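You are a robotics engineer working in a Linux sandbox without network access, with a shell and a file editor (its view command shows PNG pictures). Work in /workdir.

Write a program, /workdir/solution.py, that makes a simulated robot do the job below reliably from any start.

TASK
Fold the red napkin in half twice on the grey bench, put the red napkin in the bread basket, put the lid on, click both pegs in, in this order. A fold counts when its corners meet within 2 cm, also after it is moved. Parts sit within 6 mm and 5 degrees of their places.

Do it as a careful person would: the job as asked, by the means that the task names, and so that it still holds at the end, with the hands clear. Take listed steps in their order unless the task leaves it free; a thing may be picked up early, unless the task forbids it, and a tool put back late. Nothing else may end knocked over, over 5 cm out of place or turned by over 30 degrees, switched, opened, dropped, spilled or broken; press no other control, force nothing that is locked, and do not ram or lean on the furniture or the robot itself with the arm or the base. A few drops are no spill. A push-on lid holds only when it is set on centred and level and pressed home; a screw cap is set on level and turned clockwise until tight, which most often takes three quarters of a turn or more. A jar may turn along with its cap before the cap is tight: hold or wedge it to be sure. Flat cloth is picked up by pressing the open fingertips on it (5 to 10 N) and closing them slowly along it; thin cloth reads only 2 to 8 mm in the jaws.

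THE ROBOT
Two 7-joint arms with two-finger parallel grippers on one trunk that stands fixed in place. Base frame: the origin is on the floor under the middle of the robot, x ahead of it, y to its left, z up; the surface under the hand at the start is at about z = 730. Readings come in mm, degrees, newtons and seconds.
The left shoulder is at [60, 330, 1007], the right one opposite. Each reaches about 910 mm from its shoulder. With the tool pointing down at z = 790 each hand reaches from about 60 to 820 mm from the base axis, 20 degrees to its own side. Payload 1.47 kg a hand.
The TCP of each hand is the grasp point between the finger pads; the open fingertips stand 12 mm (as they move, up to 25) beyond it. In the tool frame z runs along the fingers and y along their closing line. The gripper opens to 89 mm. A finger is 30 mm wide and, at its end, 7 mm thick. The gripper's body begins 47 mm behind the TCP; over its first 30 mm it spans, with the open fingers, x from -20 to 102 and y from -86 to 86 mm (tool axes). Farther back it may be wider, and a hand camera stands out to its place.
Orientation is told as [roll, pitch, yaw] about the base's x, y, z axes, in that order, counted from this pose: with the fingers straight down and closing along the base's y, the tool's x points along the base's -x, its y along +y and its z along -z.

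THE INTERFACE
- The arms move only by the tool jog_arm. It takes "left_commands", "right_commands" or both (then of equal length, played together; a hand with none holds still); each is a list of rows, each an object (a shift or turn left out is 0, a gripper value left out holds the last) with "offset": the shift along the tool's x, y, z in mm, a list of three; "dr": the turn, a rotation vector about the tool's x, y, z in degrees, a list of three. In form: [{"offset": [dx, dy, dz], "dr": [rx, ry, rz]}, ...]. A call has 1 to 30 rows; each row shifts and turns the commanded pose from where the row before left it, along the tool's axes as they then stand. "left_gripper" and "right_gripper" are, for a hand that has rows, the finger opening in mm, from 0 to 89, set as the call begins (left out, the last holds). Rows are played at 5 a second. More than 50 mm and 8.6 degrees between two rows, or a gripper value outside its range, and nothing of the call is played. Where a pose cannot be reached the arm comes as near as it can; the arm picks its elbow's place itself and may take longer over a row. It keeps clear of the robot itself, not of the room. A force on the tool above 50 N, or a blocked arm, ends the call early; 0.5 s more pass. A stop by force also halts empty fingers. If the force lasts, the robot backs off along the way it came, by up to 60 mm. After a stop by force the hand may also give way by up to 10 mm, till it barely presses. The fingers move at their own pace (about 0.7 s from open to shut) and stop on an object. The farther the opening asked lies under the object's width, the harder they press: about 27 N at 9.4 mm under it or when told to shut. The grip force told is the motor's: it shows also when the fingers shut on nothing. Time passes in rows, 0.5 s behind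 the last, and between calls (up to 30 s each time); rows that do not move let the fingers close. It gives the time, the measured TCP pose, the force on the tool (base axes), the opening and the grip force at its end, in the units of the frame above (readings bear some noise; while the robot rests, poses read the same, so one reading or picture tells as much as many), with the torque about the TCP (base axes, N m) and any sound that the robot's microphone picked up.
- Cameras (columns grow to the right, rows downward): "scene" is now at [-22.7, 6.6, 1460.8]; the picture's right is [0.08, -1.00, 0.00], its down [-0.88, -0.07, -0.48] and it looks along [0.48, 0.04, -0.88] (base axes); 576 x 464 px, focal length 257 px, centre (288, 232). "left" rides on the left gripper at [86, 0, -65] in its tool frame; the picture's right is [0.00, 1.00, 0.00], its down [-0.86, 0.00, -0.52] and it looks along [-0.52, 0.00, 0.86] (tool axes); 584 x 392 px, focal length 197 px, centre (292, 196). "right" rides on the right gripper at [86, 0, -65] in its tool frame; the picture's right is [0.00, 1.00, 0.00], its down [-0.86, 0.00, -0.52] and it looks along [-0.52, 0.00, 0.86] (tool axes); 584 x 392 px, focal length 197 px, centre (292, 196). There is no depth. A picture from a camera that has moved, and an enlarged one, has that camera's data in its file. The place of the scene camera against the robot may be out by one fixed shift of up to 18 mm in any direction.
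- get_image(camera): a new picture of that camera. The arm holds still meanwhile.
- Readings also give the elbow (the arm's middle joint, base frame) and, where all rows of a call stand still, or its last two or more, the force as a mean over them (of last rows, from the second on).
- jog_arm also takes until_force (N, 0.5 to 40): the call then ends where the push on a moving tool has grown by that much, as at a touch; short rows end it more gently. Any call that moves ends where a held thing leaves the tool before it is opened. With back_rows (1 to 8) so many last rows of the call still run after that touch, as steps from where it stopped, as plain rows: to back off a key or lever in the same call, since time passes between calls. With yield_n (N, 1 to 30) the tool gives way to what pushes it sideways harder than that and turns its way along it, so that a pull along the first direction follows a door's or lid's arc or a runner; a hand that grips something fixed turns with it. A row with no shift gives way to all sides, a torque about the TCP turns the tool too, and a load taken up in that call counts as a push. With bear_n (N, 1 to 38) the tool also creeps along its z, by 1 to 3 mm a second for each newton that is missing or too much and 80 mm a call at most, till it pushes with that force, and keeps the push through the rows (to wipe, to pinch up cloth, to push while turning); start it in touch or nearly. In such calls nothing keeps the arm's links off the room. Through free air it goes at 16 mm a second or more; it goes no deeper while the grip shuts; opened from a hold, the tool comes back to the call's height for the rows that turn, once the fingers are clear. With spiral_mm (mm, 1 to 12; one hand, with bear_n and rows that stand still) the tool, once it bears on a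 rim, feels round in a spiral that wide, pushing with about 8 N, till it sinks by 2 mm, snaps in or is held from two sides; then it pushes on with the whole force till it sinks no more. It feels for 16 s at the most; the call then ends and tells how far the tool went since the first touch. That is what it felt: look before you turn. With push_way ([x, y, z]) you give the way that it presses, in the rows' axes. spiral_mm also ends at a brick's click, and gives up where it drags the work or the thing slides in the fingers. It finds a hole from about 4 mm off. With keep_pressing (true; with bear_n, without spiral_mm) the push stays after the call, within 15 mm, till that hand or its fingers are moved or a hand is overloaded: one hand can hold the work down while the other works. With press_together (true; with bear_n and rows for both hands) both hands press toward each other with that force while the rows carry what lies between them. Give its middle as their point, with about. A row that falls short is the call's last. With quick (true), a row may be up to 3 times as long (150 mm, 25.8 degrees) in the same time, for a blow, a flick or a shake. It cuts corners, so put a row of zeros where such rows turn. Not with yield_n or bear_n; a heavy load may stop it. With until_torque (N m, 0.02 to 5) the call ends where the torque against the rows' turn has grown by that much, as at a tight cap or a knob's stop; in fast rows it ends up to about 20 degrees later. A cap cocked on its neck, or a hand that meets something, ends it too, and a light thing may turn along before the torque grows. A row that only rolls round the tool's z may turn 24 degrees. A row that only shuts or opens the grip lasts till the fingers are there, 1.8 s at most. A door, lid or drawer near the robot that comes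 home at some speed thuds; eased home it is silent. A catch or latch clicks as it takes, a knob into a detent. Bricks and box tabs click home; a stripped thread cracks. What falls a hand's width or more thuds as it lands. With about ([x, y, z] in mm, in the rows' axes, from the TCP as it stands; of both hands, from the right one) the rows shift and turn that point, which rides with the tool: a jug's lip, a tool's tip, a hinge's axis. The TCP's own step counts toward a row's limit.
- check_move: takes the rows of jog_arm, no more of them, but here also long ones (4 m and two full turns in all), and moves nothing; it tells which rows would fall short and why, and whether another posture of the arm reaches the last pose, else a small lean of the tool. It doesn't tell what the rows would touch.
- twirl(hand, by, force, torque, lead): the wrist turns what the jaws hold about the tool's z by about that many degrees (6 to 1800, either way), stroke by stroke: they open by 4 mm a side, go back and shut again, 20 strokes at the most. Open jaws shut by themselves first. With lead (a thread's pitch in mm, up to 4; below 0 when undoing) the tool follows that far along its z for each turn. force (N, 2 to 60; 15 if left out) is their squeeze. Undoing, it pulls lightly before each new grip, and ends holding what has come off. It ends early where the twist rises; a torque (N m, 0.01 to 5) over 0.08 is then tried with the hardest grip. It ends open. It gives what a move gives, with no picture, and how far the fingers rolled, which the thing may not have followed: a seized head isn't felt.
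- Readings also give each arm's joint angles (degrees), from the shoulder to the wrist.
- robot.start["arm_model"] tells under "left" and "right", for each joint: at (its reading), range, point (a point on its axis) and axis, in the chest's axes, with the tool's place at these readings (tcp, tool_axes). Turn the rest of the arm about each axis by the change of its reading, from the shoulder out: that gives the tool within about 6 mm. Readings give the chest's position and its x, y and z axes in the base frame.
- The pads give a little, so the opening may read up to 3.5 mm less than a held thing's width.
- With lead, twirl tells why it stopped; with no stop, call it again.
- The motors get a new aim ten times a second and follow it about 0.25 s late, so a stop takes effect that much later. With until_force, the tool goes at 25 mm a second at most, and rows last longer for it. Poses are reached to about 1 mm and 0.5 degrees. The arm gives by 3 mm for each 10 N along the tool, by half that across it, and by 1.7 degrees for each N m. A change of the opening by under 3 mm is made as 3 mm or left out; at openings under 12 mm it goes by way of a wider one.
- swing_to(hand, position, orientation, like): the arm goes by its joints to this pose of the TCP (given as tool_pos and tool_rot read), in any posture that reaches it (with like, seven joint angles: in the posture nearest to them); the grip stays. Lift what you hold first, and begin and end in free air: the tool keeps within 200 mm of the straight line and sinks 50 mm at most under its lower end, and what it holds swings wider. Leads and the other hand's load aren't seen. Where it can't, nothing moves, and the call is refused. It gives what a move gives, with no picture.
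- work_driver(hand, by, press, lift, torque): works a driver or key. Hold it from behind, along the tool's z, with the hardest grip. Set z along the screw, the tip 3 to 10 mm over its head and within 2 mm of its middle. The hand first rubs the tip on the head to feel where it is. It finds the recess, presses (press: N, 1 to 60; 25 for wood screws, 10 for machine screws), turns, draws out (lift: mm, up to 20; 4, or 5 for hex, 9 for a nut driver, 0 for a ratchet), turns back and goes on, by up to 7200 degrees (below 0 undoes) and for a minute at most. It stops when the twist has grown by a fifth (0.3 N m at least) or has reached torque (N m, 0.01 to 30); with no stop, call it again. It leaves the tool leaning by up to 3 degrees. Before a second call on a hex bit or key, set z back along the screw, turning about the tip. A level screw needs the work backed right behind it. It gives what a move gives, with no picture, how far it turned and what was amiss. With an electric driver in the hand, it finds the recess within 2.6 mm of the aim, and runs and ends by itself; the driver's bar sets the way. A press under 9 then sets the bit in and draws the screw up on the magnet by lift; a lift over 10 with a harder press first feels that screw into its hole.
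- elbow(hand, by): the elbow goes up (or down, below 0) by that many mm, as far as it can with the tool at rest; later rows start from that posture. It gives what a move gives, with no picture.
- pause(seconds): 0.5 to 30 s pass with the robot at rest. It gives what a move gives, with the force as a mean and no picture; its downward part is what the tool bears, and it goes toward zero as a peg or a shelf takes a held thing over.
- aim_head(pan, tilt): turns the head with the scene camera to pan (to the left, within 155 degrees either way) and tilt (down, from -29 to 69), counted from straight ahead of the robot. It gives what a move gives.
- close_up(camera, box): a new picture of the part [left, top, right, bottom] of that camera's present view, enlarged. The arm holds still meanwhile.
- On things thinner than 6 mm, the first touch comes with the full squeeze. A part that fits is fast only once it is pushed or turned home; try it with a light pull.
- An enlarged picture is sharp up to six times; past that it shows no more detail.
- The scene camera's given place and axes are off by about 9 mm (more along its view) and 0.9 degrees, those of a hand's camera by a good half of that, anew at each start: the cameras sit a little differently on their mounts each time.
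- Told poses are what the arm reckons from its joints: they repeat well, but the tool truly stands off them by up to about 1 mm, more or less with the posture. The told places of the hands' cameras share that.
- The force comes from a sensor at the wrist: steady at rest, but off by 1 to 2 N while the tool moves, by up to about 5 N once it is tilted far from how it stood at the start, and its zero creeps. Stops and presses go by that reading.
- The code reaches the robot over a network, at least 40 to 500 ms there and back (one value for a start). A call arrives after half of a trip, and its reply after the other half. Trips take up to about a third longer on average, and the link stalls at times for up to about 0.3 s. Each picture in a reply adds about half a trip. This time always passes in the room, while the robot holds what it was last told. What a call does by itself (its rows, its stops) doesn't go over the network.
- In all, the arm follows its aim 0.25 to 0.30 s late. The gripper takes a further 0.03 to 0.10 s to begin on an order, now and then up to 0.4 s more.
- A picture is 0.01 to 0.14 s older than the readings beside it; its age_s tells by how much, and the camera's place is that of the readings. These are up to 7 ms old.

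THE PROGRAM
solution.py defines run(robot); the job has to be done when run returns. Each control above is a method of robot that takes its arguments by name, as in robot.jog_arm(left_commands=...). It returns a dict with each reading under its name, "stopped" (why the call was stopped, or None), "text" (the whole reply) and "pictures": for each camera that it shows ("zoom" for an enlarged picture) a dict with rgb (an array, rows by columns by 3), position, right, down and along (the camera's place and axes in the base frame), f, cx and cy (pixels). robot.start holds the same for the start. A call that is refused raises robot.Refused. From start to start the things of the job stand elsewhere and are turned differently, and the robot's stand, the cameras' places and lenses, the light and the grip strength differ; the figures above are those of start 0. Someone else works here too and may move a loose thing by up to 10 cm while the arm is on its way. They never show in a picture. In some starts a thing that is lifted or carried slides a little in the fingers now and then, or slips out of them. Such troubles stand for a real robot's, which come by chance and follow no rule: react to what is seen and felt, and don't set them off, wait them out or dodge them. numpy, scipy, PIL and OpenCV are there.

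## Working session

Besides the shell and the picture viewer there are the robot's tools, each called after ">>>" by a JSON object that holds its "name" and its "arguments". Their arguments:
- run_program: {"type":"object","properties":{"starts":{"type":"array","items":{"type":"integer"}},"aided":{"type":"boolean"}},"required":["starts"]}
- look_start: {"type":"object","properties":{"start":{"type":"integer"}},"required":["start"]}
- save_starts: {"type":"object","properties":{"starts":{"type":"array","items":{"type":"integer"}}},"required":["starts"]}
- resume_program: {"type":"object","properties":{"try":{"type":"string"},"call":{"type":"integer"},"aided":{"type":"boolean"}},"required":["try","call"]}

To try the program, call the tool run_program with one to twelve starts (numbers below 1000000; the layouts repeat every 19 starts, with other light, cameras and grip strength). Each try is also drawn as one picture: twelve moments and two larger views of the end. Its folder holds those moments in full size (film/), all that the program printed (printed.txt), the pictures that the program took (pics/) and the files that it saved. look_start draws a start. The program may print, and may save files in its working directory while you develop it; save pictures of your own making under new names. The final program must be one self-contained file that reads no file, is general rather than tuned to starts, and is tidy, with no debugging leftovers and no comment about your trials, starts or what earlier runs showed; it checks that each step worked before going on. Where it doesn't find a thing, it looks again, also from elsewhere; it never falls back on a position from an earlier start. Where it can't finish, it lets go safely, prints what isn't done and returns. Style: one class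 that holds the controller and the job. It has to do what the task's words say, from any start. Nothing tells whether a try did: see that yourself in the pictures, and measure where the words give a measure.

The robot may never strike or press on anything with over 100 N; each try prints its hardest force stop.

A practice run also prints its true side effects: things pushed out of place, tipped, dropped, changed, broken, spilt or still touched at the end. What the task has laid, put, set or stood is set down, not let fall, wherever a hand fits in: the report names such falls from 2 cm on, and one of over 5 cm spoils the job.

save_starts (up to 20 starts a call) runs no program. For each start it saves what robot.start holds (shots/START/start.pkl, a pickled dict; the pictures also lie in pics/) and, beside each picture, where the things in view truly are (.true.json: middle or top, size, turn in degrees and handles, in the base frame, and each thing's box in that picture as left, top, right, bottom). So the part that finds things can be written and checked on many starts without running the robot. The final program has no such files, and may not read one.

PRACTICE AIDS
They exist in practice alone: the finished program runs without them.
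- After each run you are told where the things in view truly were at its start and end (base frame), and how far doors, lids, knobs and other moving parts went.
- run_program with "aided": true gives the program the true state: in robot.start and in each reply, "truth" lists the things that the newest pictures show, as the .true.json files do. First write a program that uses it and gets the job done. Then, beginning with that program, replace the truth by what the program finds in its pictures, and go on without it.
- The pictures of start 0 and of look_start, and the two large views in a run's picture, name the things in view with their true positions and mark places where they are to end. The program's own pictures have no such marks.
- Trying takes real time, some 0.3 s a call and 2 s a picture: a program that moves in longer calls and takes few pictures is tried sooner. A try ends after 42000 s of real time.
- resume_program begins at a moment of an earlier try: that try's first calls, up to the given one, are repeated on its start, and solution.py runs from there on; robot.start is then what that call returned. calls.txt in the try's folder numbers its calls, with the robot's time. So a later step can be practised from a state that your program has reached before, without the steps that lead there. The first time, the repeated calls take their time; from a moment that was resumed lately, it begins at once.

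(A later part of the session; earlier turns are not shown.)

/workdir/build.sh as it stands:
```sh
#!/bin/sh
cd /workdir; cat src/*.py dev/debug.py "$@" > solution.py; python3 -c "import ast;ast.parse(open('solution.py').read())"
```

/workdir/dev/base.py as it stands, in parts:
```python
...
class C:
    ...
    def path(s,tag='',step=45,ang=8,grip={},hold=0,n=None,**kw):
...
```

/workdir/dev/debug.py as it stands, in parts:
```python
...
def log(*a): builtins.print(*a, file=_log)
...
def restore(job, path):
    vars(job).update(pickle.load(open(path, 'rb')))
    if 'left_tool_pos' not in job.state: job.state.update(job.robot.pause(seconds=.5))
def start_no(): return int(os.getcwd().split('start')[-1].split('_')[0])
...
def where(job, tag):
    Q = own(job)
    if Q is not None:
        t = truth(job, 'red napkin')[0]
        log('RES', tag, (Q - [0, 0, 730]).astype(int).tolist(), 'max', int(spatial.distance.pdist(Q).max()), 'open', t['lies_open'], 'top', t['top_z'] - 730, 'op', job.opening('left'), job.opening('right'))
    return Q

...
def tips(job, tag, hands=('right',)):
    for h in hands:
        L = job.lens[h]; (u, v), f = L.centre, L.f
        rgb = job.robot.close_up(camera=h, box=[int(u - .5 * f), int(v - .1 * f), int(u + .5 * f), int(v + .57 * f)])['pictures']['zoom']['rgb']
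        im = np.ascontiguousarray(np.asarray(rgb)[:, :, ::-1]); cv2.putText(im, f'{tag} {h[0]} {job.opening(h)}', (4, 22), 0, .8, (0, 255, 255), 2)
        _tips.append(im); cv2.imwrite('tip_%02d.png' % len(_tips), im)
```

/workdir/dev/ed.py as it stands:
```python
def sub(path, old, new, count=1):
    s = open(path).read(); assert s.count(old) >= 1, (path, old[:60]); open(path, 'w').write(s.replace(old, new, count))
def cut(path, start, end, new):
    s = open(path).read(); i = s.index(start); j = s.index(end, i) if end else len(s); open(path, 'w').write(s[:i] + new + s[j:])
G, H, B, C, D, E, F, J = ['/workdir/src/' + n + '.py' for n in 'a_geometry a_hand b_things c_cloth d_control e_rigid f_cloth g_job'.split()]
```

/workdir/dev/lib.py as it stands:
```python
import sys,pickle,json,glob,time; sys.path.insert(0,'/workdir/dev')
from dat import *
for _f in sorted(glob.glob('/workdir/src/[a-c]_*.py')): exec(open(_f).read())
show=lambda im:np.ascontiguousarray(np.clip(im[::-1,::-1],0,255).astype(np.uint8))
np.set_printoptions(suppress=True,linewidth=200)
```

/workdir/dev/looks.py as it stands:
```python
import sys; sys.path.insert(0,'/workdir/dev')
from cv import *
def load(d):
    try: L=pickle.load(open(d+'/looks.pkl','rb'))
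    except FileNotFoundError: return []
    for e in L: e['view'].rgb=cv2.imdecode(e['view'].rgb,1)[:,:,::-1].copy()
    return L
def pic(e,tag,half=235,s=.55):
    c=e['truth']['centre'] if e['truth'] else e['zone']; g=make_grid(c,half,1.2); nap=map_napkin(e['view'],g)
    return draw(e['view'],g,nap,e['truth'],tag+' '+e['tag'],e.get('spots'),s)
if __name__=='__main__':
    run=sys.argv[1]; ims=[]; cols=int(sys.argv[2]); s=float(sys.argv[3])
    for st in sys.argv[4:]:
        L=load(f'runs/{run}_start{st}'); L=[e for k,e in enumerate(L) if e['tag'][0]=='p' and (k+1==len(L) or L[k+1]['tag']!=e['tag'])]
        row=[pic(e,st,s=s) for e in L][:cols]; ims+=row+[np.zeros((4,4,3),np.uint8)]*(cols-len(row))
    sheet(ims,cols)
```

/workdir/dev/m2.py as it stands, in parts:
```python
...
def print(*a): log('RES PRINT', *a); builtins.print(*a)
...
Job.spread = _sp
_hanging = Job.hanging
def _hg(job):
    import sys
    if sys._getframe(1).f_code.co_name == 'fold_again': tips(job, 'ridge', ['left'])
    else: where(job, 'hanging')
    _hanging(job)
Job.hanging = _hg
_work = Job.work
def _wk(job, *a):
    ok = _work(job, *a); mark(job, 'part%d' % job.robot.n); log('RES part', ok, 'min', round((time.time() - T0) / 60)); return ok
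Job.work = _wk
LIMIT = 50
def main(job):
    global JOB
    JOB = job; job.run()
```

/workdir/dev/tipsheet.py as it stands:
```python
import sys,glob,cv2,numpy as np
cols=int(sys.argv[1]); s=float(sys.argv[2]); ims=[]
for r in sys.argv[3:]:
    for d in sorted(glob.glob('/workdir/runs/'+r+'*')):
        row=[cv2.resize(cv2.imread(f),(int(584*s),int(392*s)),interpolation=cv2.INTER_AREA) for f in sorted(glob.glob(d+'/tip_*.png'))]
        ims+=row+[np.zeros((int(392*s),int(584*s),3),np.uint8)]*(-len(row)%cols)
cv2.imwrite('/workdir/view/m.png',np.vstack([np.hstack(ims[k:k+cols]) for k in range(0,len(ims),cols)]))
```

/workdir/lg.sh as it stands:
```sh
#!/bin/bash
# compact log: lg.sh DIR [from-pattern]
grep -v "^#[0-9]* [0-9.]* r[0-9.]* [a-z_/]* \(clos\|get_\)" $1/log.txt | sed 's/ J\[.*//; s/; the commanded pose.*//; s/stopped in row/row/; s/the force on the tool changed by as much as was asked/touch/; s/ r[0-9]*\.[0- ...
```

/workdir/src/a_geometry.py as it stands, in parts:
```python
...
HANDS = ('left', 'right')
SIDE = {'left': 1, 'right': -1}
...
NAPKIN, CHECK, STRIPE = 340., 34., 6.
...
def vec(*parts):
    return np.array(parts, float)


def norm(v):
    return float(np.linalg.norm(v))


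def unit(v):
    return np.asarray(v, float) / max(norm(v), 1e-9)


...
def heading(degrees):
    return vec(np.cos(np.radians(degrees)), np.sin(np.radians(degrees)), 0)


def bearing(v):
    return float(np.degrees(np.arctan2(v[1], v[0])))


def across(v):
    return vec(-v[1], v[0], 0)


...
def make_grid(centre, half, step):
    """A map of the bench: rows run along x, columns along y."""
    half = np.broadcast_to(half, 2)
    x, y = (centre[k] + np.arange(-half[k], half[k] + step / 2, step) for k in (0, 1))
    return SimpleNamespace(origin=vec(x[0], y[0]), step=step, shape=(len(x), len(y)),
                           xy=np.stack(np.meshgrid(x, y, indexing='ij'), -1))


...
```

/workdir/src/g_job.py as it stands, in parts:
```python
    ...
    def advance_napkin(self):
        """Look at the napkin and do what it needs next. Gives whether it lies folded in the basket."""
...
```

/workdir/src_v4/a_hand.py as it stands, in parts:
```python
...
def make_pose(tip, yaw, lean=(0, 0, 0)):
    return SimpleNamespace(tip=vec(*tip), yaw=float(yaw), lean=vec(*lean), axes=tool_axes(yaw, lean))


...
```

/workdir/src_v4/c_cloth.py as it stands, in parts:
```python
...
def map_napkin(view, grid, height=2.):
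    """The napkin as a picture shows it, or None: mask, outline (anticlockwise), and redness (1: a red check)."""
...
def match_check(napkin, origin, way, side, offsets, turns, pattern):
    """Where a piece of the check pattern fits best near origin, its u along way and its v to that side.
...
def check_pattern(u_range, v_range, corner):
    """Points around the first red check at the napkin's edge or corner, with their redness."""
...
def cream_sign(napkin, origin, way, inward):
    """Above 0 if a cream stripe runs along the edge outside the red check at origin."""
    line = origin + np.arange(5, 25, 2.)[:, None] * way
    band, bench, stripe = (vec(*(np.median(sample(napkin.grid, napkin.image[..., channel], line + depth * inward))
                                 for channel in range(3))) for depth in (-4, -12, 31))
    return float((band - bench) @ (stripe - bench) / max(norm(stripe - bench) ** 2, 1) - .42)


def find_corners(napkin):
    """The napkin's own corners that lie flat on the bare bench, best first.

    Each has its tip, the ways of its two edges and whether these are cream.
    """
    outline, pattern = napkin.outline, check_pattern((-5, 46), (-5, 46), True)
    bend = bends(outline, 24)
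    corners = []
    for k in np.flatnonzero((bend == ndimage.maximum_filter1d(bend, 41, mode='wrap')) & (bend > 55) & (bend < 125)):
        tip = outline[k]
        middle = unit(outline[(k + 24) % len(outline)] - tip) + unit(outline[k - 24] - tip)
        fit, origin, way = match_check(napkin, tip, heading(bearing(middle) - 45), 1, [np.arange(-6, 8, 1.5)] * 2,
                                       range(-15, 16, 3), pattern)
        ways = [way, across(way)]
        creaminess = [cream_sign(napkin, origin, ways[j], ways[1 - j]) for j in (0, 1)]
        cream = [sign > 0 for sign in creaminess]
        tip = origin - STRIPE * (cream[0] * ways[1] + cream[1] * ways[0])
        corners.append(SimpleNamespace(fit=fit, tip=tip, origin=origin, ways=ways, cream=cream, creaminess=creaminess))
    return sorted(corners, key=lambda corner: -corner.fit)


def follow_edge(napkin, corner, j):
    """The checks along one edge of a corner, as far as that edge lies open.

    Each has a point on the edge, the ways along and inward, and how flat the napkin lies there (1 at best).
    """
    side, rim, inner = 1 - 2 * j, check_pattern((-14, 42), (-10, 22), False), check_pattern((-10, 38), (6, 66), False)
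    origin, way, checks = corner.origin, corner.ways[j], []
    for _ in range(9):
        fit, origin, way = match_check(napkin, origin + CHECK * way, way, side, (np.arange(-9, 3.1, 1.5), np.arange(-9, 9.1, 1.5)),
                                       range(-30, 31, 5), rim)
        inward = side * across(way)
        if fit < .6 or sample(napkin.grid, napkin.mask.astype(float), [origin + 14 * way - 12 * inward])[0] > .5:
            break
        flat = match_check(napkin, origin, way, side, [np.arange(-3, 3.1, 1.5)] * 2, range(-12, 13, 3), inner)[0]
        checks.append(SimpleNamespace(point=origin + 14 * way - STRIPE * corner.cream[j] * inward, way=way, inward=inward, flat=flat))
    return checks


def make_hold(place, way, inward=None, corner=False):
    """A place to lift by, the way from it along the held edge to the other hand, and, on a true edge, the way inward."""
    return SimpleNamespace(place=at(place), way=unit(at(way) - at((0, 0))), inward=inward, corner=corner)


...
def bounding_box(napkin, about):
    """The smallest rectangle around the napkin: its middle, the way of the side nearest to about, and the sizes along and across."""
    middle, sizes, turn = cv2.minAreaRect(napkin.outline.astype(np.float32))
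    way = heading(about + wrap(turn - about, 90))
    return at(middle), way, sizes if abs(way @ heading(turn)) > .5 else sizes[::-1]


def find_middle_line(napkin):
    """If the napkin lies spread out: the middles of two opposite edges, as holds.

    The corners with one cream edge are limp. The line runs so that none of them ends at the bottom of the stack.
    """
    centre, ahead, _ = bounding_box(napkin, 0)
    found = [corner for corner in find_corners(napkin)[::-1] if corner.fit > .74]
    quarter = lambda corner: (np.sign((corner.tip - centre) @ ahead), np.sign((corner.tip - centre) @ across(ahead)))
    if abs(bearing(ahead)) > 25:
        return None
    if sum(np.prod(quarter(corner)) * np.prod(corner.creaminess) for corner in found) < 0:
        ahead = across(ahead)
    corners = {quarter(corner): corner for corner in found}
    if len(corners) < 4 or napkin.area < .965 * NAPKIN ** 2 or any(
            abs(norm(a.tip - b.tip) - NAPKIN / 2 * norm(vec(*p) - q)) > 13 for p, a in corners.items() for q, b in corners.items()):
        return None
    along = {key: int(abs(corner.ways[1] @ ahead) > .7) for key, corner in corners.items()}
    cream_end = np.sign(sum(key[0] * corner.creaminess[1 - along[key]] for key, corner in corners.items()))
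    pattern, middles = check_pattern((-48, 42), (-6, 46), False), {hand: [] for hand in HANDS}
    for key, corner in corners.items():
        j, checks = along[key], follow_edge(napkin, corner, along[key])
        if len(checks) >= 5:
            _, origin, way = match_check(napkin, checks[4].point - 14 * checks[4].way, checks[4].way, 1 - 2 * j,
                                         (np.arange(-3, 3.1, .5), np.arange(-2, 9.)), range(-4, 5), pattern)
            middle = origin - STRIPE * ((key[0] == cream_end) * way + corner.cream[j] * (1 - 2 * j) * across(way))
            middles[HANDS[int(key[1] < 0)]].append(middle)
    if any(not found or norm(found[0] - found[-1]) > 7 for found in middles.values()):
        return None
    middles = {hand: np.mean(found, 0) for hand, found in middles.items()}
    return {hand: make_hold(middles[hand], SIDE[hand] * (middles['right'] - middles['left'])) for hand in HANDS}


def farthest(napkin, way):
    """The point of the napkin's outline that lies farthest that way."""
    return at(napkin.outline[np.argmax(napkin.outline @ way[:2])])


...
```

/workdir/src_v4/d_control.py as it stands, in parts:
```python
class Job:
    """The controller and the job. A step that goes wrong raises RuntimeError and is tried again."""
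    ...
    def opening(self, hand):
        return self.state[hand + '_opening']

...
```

```bash
cd /workdir; cat > /tmp/e.py <<'E'
import sys; sys.path.insert(0,'/workdir/dev')
from ed import *
sub(C,"""        creaminess = [cream_sign(napkin, origin, ways[j], ways[1 - j]) for j in (0, 1)]
        cream = [sign > 0 for sign in creaminess]
""","""        cream = [cream_sign(napkin, origin, ways[j], ways[1 - j]) > 0 for j in (0, 1)]
""")
sub(C,", cream=cream, creaminess=creaminess))",", cream=cream))")
sub(C,"""    Each has a point on the edge, the ways along and inward, and how flat the napkin lies there (1 at best).""",
"""    Each has its origin, a point on the edge, the ways along and inward, and how flat the napkin lies there (1 at best).""")
sub(C,"""        checks.append(SimpleNamespace(point=origin + 14 * way - STRIPE * corner.cream[j] * inward, way=way, inward=inward, flat=flat))
""","""        point = origin + 14 * way - STRIPE * corner.cream[j] * inward
        checks.append(SimpleNamespace(origin=origin, point=point, way=way, inward=inward, flat=flat))
""")
cut(C,"    centre, ahead, _ = bounding_box(napkin, 0)\n    found =","def farthest",'''    centre, ahead, _ = bounding_box(napkin, 0)
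    quarter = lambda corner: (np.sign((corner.tip - centre) @ ahead), np.sign((corner.tip - centre) @ across(ahead)))
    corners = {quarter(corner): corner for corner in find_corners(napkin)[::-1] if corner.fit > .74}
    if abs(bearing(ahead)) > 25 or len(corners) < 4 or napkin.area < .965 * NAPKIN ** 2 or any(
            abs(norm(a.tip - b.tip) - NAPKIN / 2 * norm(vec(*p) - q)) > 13 for p, a in corners.items() for q, b in corners.items()):
        return None
    edges = [(corner, j, follow_edge(napkin, corner, j)) for corner in corners.values() for j in (0, 1)]
    cream = sum((-(cream_sign(napkin, check.origin, check.way, check.inward) + .45) * check.inward
                 for _, _, checks in edges for check in checks), np.zeros(3))
    if (cream @ ahead) * (cream @ across(ahead)) < 0:
        ahead = across(ahead)
    pattern, middles = check_pattern((-48, 42), (-6, 46), False), {hand: [] for hand in HANDS}
    for corner, j, checks in edges:
        if abs(corner.ways[j] @ ahead) > .7 and len(checks) >= 5:
            _, origin, way = match_check(napkin, checks[4].origin, checks[4].way, 1 - 2 * j,
                                         (np.arange(-3, 3.1, .5), np.arange(-3, 4.)), range(-4, 5), pattern)
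            inward = (1 - 2 * j) * across(way)
            middle = origin - STRIPE * sum(step for step in (way, inward, np.zeros(3)) if step @ cream <= 0)
            middles[HANDS[int(inward @ across(ahead) > 0)]].append(middle)
    if any(not found or norm(found[0] - found[-1]) > 7 for found in middles.values()):
        return None
    middles = {hand: np.mean(found, 0) for hand, found in middles.items()}
    return {hand: make_hold(middles[hand], SIDE[hand] * (middles['right'] - middles['left'])) for hand in HANDS}


''')
sub(C,"""            middle = origin - STRIPE * sum(step for step in (way, inward, np.zeros(3)) if step @ cream <= 0)
""","""            middle = origin - STRIPE * ((way @ cream_end < 0) * way + (inward @ cream_end < 0) * inward)
""")
sub(C,"""    if (cream @ ahead) * (cream @ across(ahead)) < 0:
""","""    cream_end = sum(np.sign(cream @ way) * way for way in (ahead, across(ahead)))
    if (cream @ ahead) * (cream @ across(ahead)) < 0:
""")
E
python3 /tmp/e.py; cat dev/cv.py | head -8; cat > /tmp/t.py <<'E'
import sys; sys.path.insert(0,'/workdir/dev')
from looks import *
for d in sorted(glob.glob('runs/099_*')+glob.glob('runs/089_*')):
    for e in load(d):
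        if e['tag'][0]!='p' or not e['truth'] or e['truth']['lies_open']<.96: continue
        Q=np.array(e['truth']['own_corners']); nap=map_napkin(e['view'],make_grid(Q.mean(0),(290,250),1.2))
        if not nap: continue
        m=find_middle_line(nap)
        if not m: continue
        top=unit(m['left'].way+across(m['left'].way)); k=int(np.argmax(Q@top))
        _,ahead,_=bounding_box(nap,0); cs=[c for c in find_corners(nap) if c.fit>.74]
        cream=sum(-(cream_sign(nap,ch.origin,ch.way,ch.inward)+.45)*ch.inward for c in cs for j in (0,1) for ch in follow_edge(nap,c,j))
        M=(Q+np.roll(Q,1,0))/2; ah=across(m['left'].way)
        err=[(round((m[h].place-M[np.argmin(np.linalg.norm(M-m[h].place,axis=1))])@ah,1)) for h in HANDS]
        print(d[5:],e['tag'],'top',k,'' if k%2 else 'WRONG',round(cream@ahead,1),round(cream@across(ahead),1),'err',*err)
E
python3 /tmp/t.py
```

```text
from lib import *
def draw(view,grid,nap,truth=None,tag='',spots=None,s=1):
    im=np.clip(top_view(view,grid,2)[0],0,255).astype(np.uint8); im=cv2.resize(show(im),None,fx=s*grid.step,fy=s*grid.step,interpolation=cv2.INTER_AREA)
    def P(p):
        q=(vec(*grid.shape)-1-cells(grid,p))*s*grid.step; return int(q[1]),int(q[0])
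    T=lambda t,p,c:cv2.putText(im,t,p,0,.38,c,1,cv2.LINE_AA)
    if nap is not None:
        for c in find_corners(nap):
089_start20 p3 top 1  13.6 14.7 err -0.3 -1.0
089_start21 p2 top 1  -14.5 14.9 err -4.1 3.9
089_start21 p6 top 1  11.1 -14.5 err 3.1 -0.4
089_start22 p3s top 1  -13.8 14.5 err -1.9 5.9
089_start22 p1s top 1  -13.5 14.2 err -0.2 6.7
089_start22 p1s top 1  -15.1 14.3 err -0.4 7.4
089_start23 p3s top 1  -12.9 10.8 err -2.8 -0.2
089_start24 p1s top 1  11.8 13.9 err -2.9 -1.5
089_start24 p3 top 3  12.4 -13.9 err 1.5 1.3
089_start25 p2s top 1  12.4 14.6 err -1.8 6.0
089_start25 p6s top 3  12.0 13.2 err 2.0 1.0
089_start26 p2s top 1  -16.5 15.7 err -2.0 -1.9
089_start28 p1s top 1  13.1 14.1 err -1.5 2.3
089_start28 p7s top 3  -14.1 13.8 err 4.8 4.8
089_start29 p1s top 1  13.4 14.8 err -1.4 0.5
089_start30 p3s top 1  -15.5 12.5 err -3.5 -1.1
099_start19 p2s top 3  14.2 -14.4 err 0.3 1.7
099_start19 p1s top 3  -13.8 -13.7 err 0.8 0.1
099_start21 p4s top 1  13.5 12.7 err -1.5 0.9
099_start22 p5s top 3  -14.0 -15.1 err -3.5 2.5
099_start22 p5s top 3  -12.9 -14.2 err -3.6 2.9
099_start22 p8s top 1  15.4 -15.5 err -3.0 4.8
099_start25 p2s top 1  13.2 14.6 err 2.1 1.9
099_start25 p5s top 3  -13.9 -14.9 err 2.9 2.1
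099_start27 p4 top 3  -14.8 15.1 err 1.9 2.3
099_start27 p8s top 3  -12.4 15.1 err 1.2 5.0
099_start27 p9s top 3  -15.0 15.9 err 2.1 5.0
099_start31 p6s top 3  -13.6 12.8 err 1.8 0.6
099_start32 p4s top 1  -17.4 13.1 err -6.4 0.3
099_start33 p2s top 3  17.0 -15.4 err -0.7 0.9
099_start35 p4s top 1  -12.4 12.2 err -1.4 2.2
099_start36 p1s top 1  14.7 15.1 err 4.7 1.7
099_start36 p3s top 1  12.6 15.5 err 1.6 6.1
099_start36 p7s top 1  -12.3 -13.2 err -0.3 2.8
099_start37 p4 top 1  14.5 13.8 err 1.3 3.3
```

```bash
cd /workdir; cat > dev/y2.py <<'E'
HALVES = {25: ('099', 80), 36: ('099', 96), 34: ('099', 100), 19: ('099', 134), 21: ('099', 150), 31: ('099', 153), 22: ('099', 227), 33: ('099', 103)}
def run_no(): return int(os.path.basename(os.getcwd()).split('_')[0])
def main(job):
    global JOB
    JOB = job; r, c = HALVES[start_no()]; restore(job, '../%s_start%d/state_half%d.pkl' % (r, start_no(), c))
    if run_no() == 105:
        real = Job.pinch
        def once(job, poses, op, force):
            Job.pinch = real; p = poses['right']; real(job, {'right': make_pose(p.tip - 11 * heading(60), p.yaw)}, op, 8)
        Job.pinch = once
    for k in range(3):
        job.advance_napkin()
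E
python3 - <<'E'
import sys; sys.path.insert(0,'/workdir/dev')
from ed import *
cut('/workdir/dev/m2.py',"_hanging = Job.hanging","_work = Job.work",'''_hanging = Job.hanging
def _hg(job):
    where(job, 'hanging'); _hanging(job)
Job.hanging = _hg
_hold = Job.hold
def _hd(job, hands, rows=1, grip=None, **k):
    import sys
    ridge = sys._getframe(1).f_code.co_name == 'fold_again'
    if ridge: tips(job, 'open', ['left'])
    r = _hold(job, hands, rows, grip, **k)
    if ridge: tips(job, 'ridge', ['left']); log('RES === ridge', job.opening('right'), job.opening('left'))
    return r
Job.hold = _hd
_put = Job.put_napkin
def _pt(job, nap):
    real = Job.pinch
    def p(job, *a):
        Job.pinch = real; real(job, *a); tips(job, 'scoop'); log('RES === scoop', job.opening('right'))
    Job.pinch = p
    try: _put(job, nap)
    finally: Job.pinch = real
Job.put_napkin = _pt
''')
sub('/workdir/dev/debug.py',"('_sm', ","('_hd', '_pt', 'p', '_sm', ")
E
./build.sh dev/m2.py dev/y2.py
```

```text
(no output)
```

>>> {"name": "resume_program", "arguments": {"try": "099_start19", "call": 134, "aided": true}}

```text
start 19: the program ran to its end; ended at 448 s after 38 calls; force stops 0; side effects: none; picture: runs/104_start19/film.png
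truly, at the start (base frame, mm): red napkin middle [426.0, 38.0, 750.0], its own corners [[520.0, 85.0, 731.0], [451.0, -18.0, 731.0], [446.0, -89.0, 735.0], [336.0, 157.0, 731.0]], 30% lying open; grey bench top [475.0, 40.0, 730.0], turned -90.0 degrees; bread basket top [450.0, -345.0, 734.0], turned -55.0 degrees; bread basket middle [450.0, -345.0, 757.0], turned -55.0 degrees; woven basket lid middle [383.0, 411.0, 757.0], turned -104.0 degrees; red lid peg middle [394.0, 187.0, 740.0], turned 7.0 degrees; red lid peg middle [235.0, 171.0, 740.0], turned -21.0 degrees
truly, at the end (base frame, mm): red napkin middle [461.0, -351.0, 738.0], its own corners [[495.0, -239.0, 737.0], [495.0, -244.0, 736.0], [489.0, -247.0, 735.0], [486.0, -242.0, 737.0]], 25% lying open; grey bench top [475.0, 40.0, 730.0], turned -90.0 degrees; bread basket top [450.0, -345.0, 734.0], turned -55.0 degrees; bread basket middle [450.0, -345.0, 757.0], turned -55.0 degrees; woven basket lid middle [383.0, 411.0, 757.0], turned -104.0 degrees; red lid peg middle [625.0, 257.0, 741.0], turned -46.0 degrees; red lid peg middle [279.0, 253.0, 741.0], turned -46.0 degrees
```

>>> {"name": "resume_program", "arguments": {"try": "099_start19", "call": 134, "aided": true}}

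```text
start 19: the program ran to its end; ended at 464 s after 46 calls; force stops 0; side effects: bread napkin is still touched; picture: runs/105_start19/film.png
truly, at the start (base frame, mm): red napkin middle [426.0, 38.0, 750.0], its own corners [[520.0, 85.0, 731.0], [451.0, -18.0, 731.0], [446.0, -89.0, 735.0], [336.0, 157.0, 731.0]], 30% lying open; grey bench top [475.0, 40.0, 730.0], turned -90.0 degrees; bread basket top [450.0, -345.0, 734.0], turned -55.0 degrees; bread basket middle [450.0, -345.0, 757.0], turned -55.0 degrees; woven basket lid middle [383.0, 411.0, 757.0], turned -104.0 degrees; red lid peg middle [394.0, 187.0, 740.0], turned 7.0 degrees; red lid peg middle [235.0, 171.0, 740.0], turned -21.0 degrees
truly, at the end (base frame, mm): red napkin middle [542.0, 4.0, 735.0], its own corners [[621.0, 84.0, 732.0], [616.0, 90.0, 732.0], [606.0, 94.0, 731.0], [617.0, 81.0, 733.0]], 24% lying open; grey bench top [475.0, 40.0, 730.0], turned -90.0 degrees; bread basket top [450.0, -345.0, 734.0], turned -55.0 degrees; bread basket middle [450.0, -345.0, 757.0], turned -55.0 degrees; woven basket lid middle [383.0, 411.0, 757.0], turned -104.0 degrees; red lid peg middle [625.0, 257.0, 741.0], turned -46.0 degrees; red lid peg middle [279.0, 253.0, 741.0], turned -46.0 degrees
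ERR not all layers of the napkin were caught
```

```bash
cd /workdir; grep "RES\|Error" runs/10[45]*/log.txt | cut -c1-170; ./lg.sh runs/104_start19 | grep put_nap; python3 dev/tipsheet.py 3 0.9 104 105
```

```text
runs/104_start19/log.txt:RES f1 call 2 t 359 sides 343 1 340 2 diag 342 341 open 0.52 top 12.0
runs/104_start19/log.txt:RES half call 2 t 359 sides 343 1 340 2 diag 342 341 open 0.52 top 12.0
runs/104_start19/log.txt:RES === half true 2 seen 8
runs/104_start19/log.txt:RES op [3.2]
runs/104_start19/log.txt:RES === ridge 3.2 4.0
runs/104_start19/log.txt:RES hanging [[695, 109, 33], [689, 102, 34], [688, 100, 37], [698, 108, 39]] max 12 open 0.06 top 204.0 op 4.0 3.2
runs/104_start19/log.txt:RES f2 call 21 t 407 sides 6 12 10 4 diag 14 6 open 0.26 top 13.0
runs/104_start19/log.txt:RES quarter call 21 t 407 sides 6 12 10 4 diag 14 6 open 0.26 top 13.0
runs/104_start19/log.txt:RES === quarter true 14 seen 7
runs/104_start19/log.txt:RES op [4.4]
runs/104_start19/log.txt:RES === scoop 4.4
runs/104_start19/log.txt:RES f2 call 36 t 444 sides 5 6 6 9 diag 10 9 open 0.25 top 32.0
runs/104_start19/log.txt:RES stowed call 38 t 447 sides 5 6 6 9 diag 10 9 open 0.25 top 32.0
runs/104_start19/log.txt:RES === stowed true 10 seen 13
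runs/105_start19/log.txt:RES f1 call 2 t 359 sides 343 1 340 2 diag 342 341 open 0.52 top 12.0
runs/105_start19/log.txt:RES half call 2 t 359 sides 343 1 340 2 diag 342 341 open 0.52 top 12.0
runs/105_start19/log.txt:RES === half true 2 seen 8
runs/105_start19/log.txt:RES op [2.0]
runs/105_start19/log.txt:RES op [2.0]
runs/105_start19/log.txt:RES op [3.2]
runs/105_start19/log.txt:RES === ridge 3.2 3.6
runs/105_start19/log.txt:RES hanging [[688, 103, 31], [682, 99, 34], [682, 100, 39], [692, 102, 36]] max 10 open 0.05 top 205.0 op 3.6 3.2
runs/105_start19/log.txt:RES f2 call 37 t 444 sides 5 10 11 3 diag 13 3 open 0.26 top 16.0
runs/105_start19/log.txt:RES quarter call 37 t 444 sides 5 10 11 3 diag 13 3 open 0.26 top 16.0
runs/105_start19/log.txt:RES === quarter true 13 seen 5
runs/105_start19/log.txt:RES op [3.2]
runs/105_start19/log.txt:RES === scoop 3.2
runs/105_start19/log.txt:    raise RuntimeError('not all layers of the napkin were caught')
runs/105_start19/log.txt:RuntimeError: not all layers of the napkin were caught
#25 419.5 put_napkin/pinch/press/travel right=15 rightG=46.0 r [540.6 -52.4 753.9] y-176 l[-0. 3.] F[-0.4, 0.0, 0.5] o46.0/0
#26 421.4 advance_napkin/put_napkin/pinch/press right=4 until_force=8 r [541.9 -54.6 731.4] y-176 l[-0. 2.] F[-0.5, -0.7, 1.8] o46.0/0
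#27 422.8 put_napkin/pinch/press/hold right=2 bear_n=8 r [541.8 -54.3 731.1] y-176 l[-0. 2.] F[-2.5, -1.7, 7.5][-0.07, -0.06, -0.07] o46.4/1
#28 425.0 advance_napkin/put_napkin/pinch/hold right=1 rightG=0.0 bear_n=8 r [542.5 -52.2 733.4] y-176 l[-0. 3.] F[-0.3, 1.4, 7.0][0.12, -0.14, 0.01] o4.4/28
#29 426.2 advance_napkin/put_napkin/pinch right=1 r [541. -54.5 740.3] y-176 l[-0. 3.] F[-0.1, -0.3, 0.4] o4.4/28
#31 433.8 advance_napkin/put_napkin right=30 r [ 476.3 -382.7 772.4] y-146 l[ 4. -6.] F[-0.2, 0.2, 0.1] o4.4/28
#32 435.3 advance_napkin/put_napkin right=3 r [ 487.2 -398.9 741. ] y-146 l[ 5. -8.] F[-0.2, -0.1, 0.6] o4.4/28
#33 436.9 advance_napkin/put_napkin/let_go/hold right=1 rightG=40.0 r [ 487.1 -398.5 741.4] y-146 l[ 5. -8.] F[0.1, 0.2, 0.9] o39.2/0
#34 438.8 advance_napkin/put_napkin/let_go right=5 r [ 486.9 -398.3 831.5] y-146 l[ 6. -8.] F[0.1, 0.3, 0.4] o39.2/0
```

View /workdir/view/m.png

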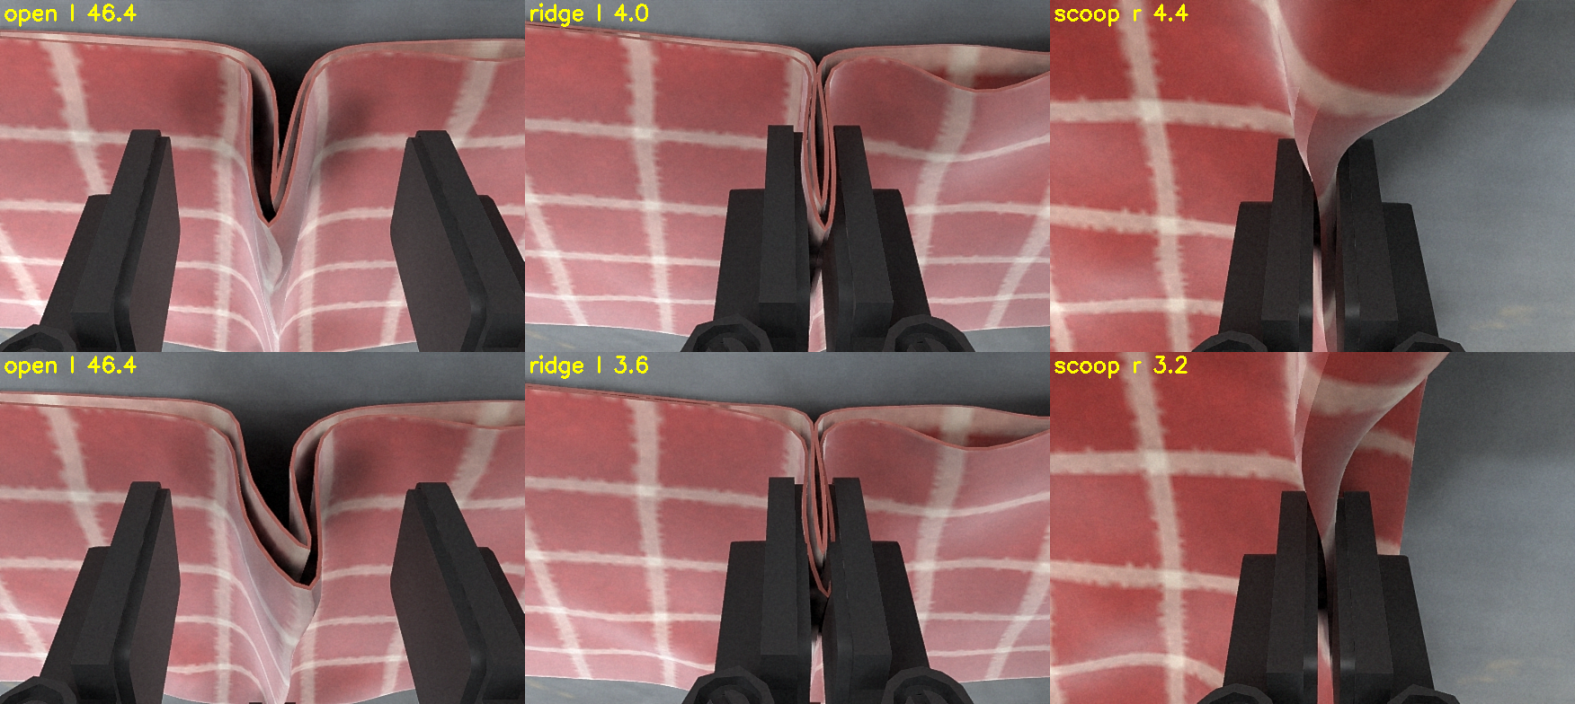

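```bash
cd /workdir; for r in 100 101 104 105; do awk '/^#/{s+=substr($3,2); t=$2; if(!t0)t0=$2} END{print s/60, "min real;", t-t0, "s sim"}' runs/${r}_start19/log.txt; done; ls -la --time-style=full-iso runs/104_start19 runs/105_start19 | cut -c30-; ./lg.sh runs/105_start19 | grep put_nap; uptime; tail -5 runs/105_start19/calls.txt; head -3 runs/105_start19/calls.txt
```

```text
6.12 min real; 38.8 s sim
7.145 min real; 36 s sim
20.4983 min real; 88.1 s sim
13.315 min real; 104.3 s sim


 4096 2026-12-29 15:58:05.791465892 +0000 .
12288 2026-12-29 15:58:38.215467077 +0000 ..
 3332 1970-01-01 00:00:00.000000000 +0000 calls.txt
 4096 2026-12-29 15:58:05.783465892 +0000 film
74637 1970-01-01 00:00:00.000000000 +0000 film.png
 7403 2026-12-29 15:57:34.185637120 +0000 log.txt
49888 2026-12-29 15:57:34.183456410 +0000 looks.pkl
 4096 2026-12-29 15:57:33.958055594 +0000 pics
    0 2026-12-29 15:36:56.493278913 +0000 printed.txt
03816 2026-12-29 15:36:55.961239954 +0000 solution.py
27592 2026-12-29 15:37:17.164917960 +0000 state_half2.pkl
19496 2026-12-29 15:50:22.886668528 +0000 state_quarter21.pkl
19328 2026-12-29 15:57:34.185637120 +0000 state_stowed38.pkl
48664 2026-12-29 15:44:58.291437110 +0000 tip_01.png
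39875 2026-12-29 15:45:55.508744645 +0000 tip_02.png
41661 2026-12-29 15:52:54.955843474 +0000 tip_03.png



 4096 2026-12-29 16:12:49.607498195 +0000 .
12288 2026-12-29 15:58:38.215467077 +0000 ..
 3490 1970-01-01 00:00:00.000000000 +0000 calls.txt
 4096 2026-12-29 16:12:49.595498195 +0000 film
30661 1970-01-01 00:00:00.000000000 +0000 film.png
 9770 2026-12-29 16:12:02.383496469 +0000 log.txt
72641 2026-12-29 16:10:31.468597201 +0000 looks.pkl
 4096 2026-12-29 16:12:02.368769503 +0000 pics
   45 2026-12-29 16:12:02.383496469 +0000 printed.txt
03816 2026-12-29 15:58:38.222596013 +0000 solution.py
27592 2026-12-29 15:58:49.579006317 +0000 state_half2.pkl
19464 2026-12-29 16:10:31.470316001 +0000 state_quarter37.pkl
45735 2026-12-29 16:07:25.379486345 +0000 tip_01.png
36491 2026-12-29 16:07:40.091486882 +0000 tip_02.png
41559 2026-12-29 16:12:02.383496469 +0000 tip_03.png
#41 456.4 put_napkin/pinch/press/travel right=15 rightG=46.0 r [542.8 -57.6 754.3] y-176 l[-0. 3.] F[0.0, -0.4, 0.5] o46.4/0
#42 458.2 advance_napkin/put_napkin/pinch/press right=4 until_force=8 r [541.8 -58.3 731.3] y-176 l[-0. 2.] F[0.4, -0.9, 1.9] o46.4/0
#43 459.6 put_napkin/pinch/press/hold right=2 bear_n=8 r [541.8 -58.1 731.1] y-176 l[-0. 2.] F[-3.0, -2.1, 8.3][-0.07, -0.07, -0.11] o46.8/1
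#44 461.8 advance_napkin/put_napkin/pinch/hold right=1 rightG=0.0 bear_n=8 r [544.2 -56.1 733.3] y-176 l[0. 3.] F[0.8, 1.1, 7.3][0.13, -0.08, -0.01] o3.2/28
#45 462.9 advance_napkin/put_napkin/pinch right=1 r [541.5 -58.8 739.6] y-176 l[0. 3.] F[-0.5, -0.3, 0.1] o3.2/28
 16:14:36 up 14:07,  0 users,  load average: 0.01, 0.01, 0.00
176 458.2 s jog_arm
177 459.6 s jog_arm
178 461.8 s jog_arm
179 462.9 s jog_arm
180 463.4 s close_up
1 0.2 s get_image
2 0.9 s get_image
3 1.5 s close_up
```

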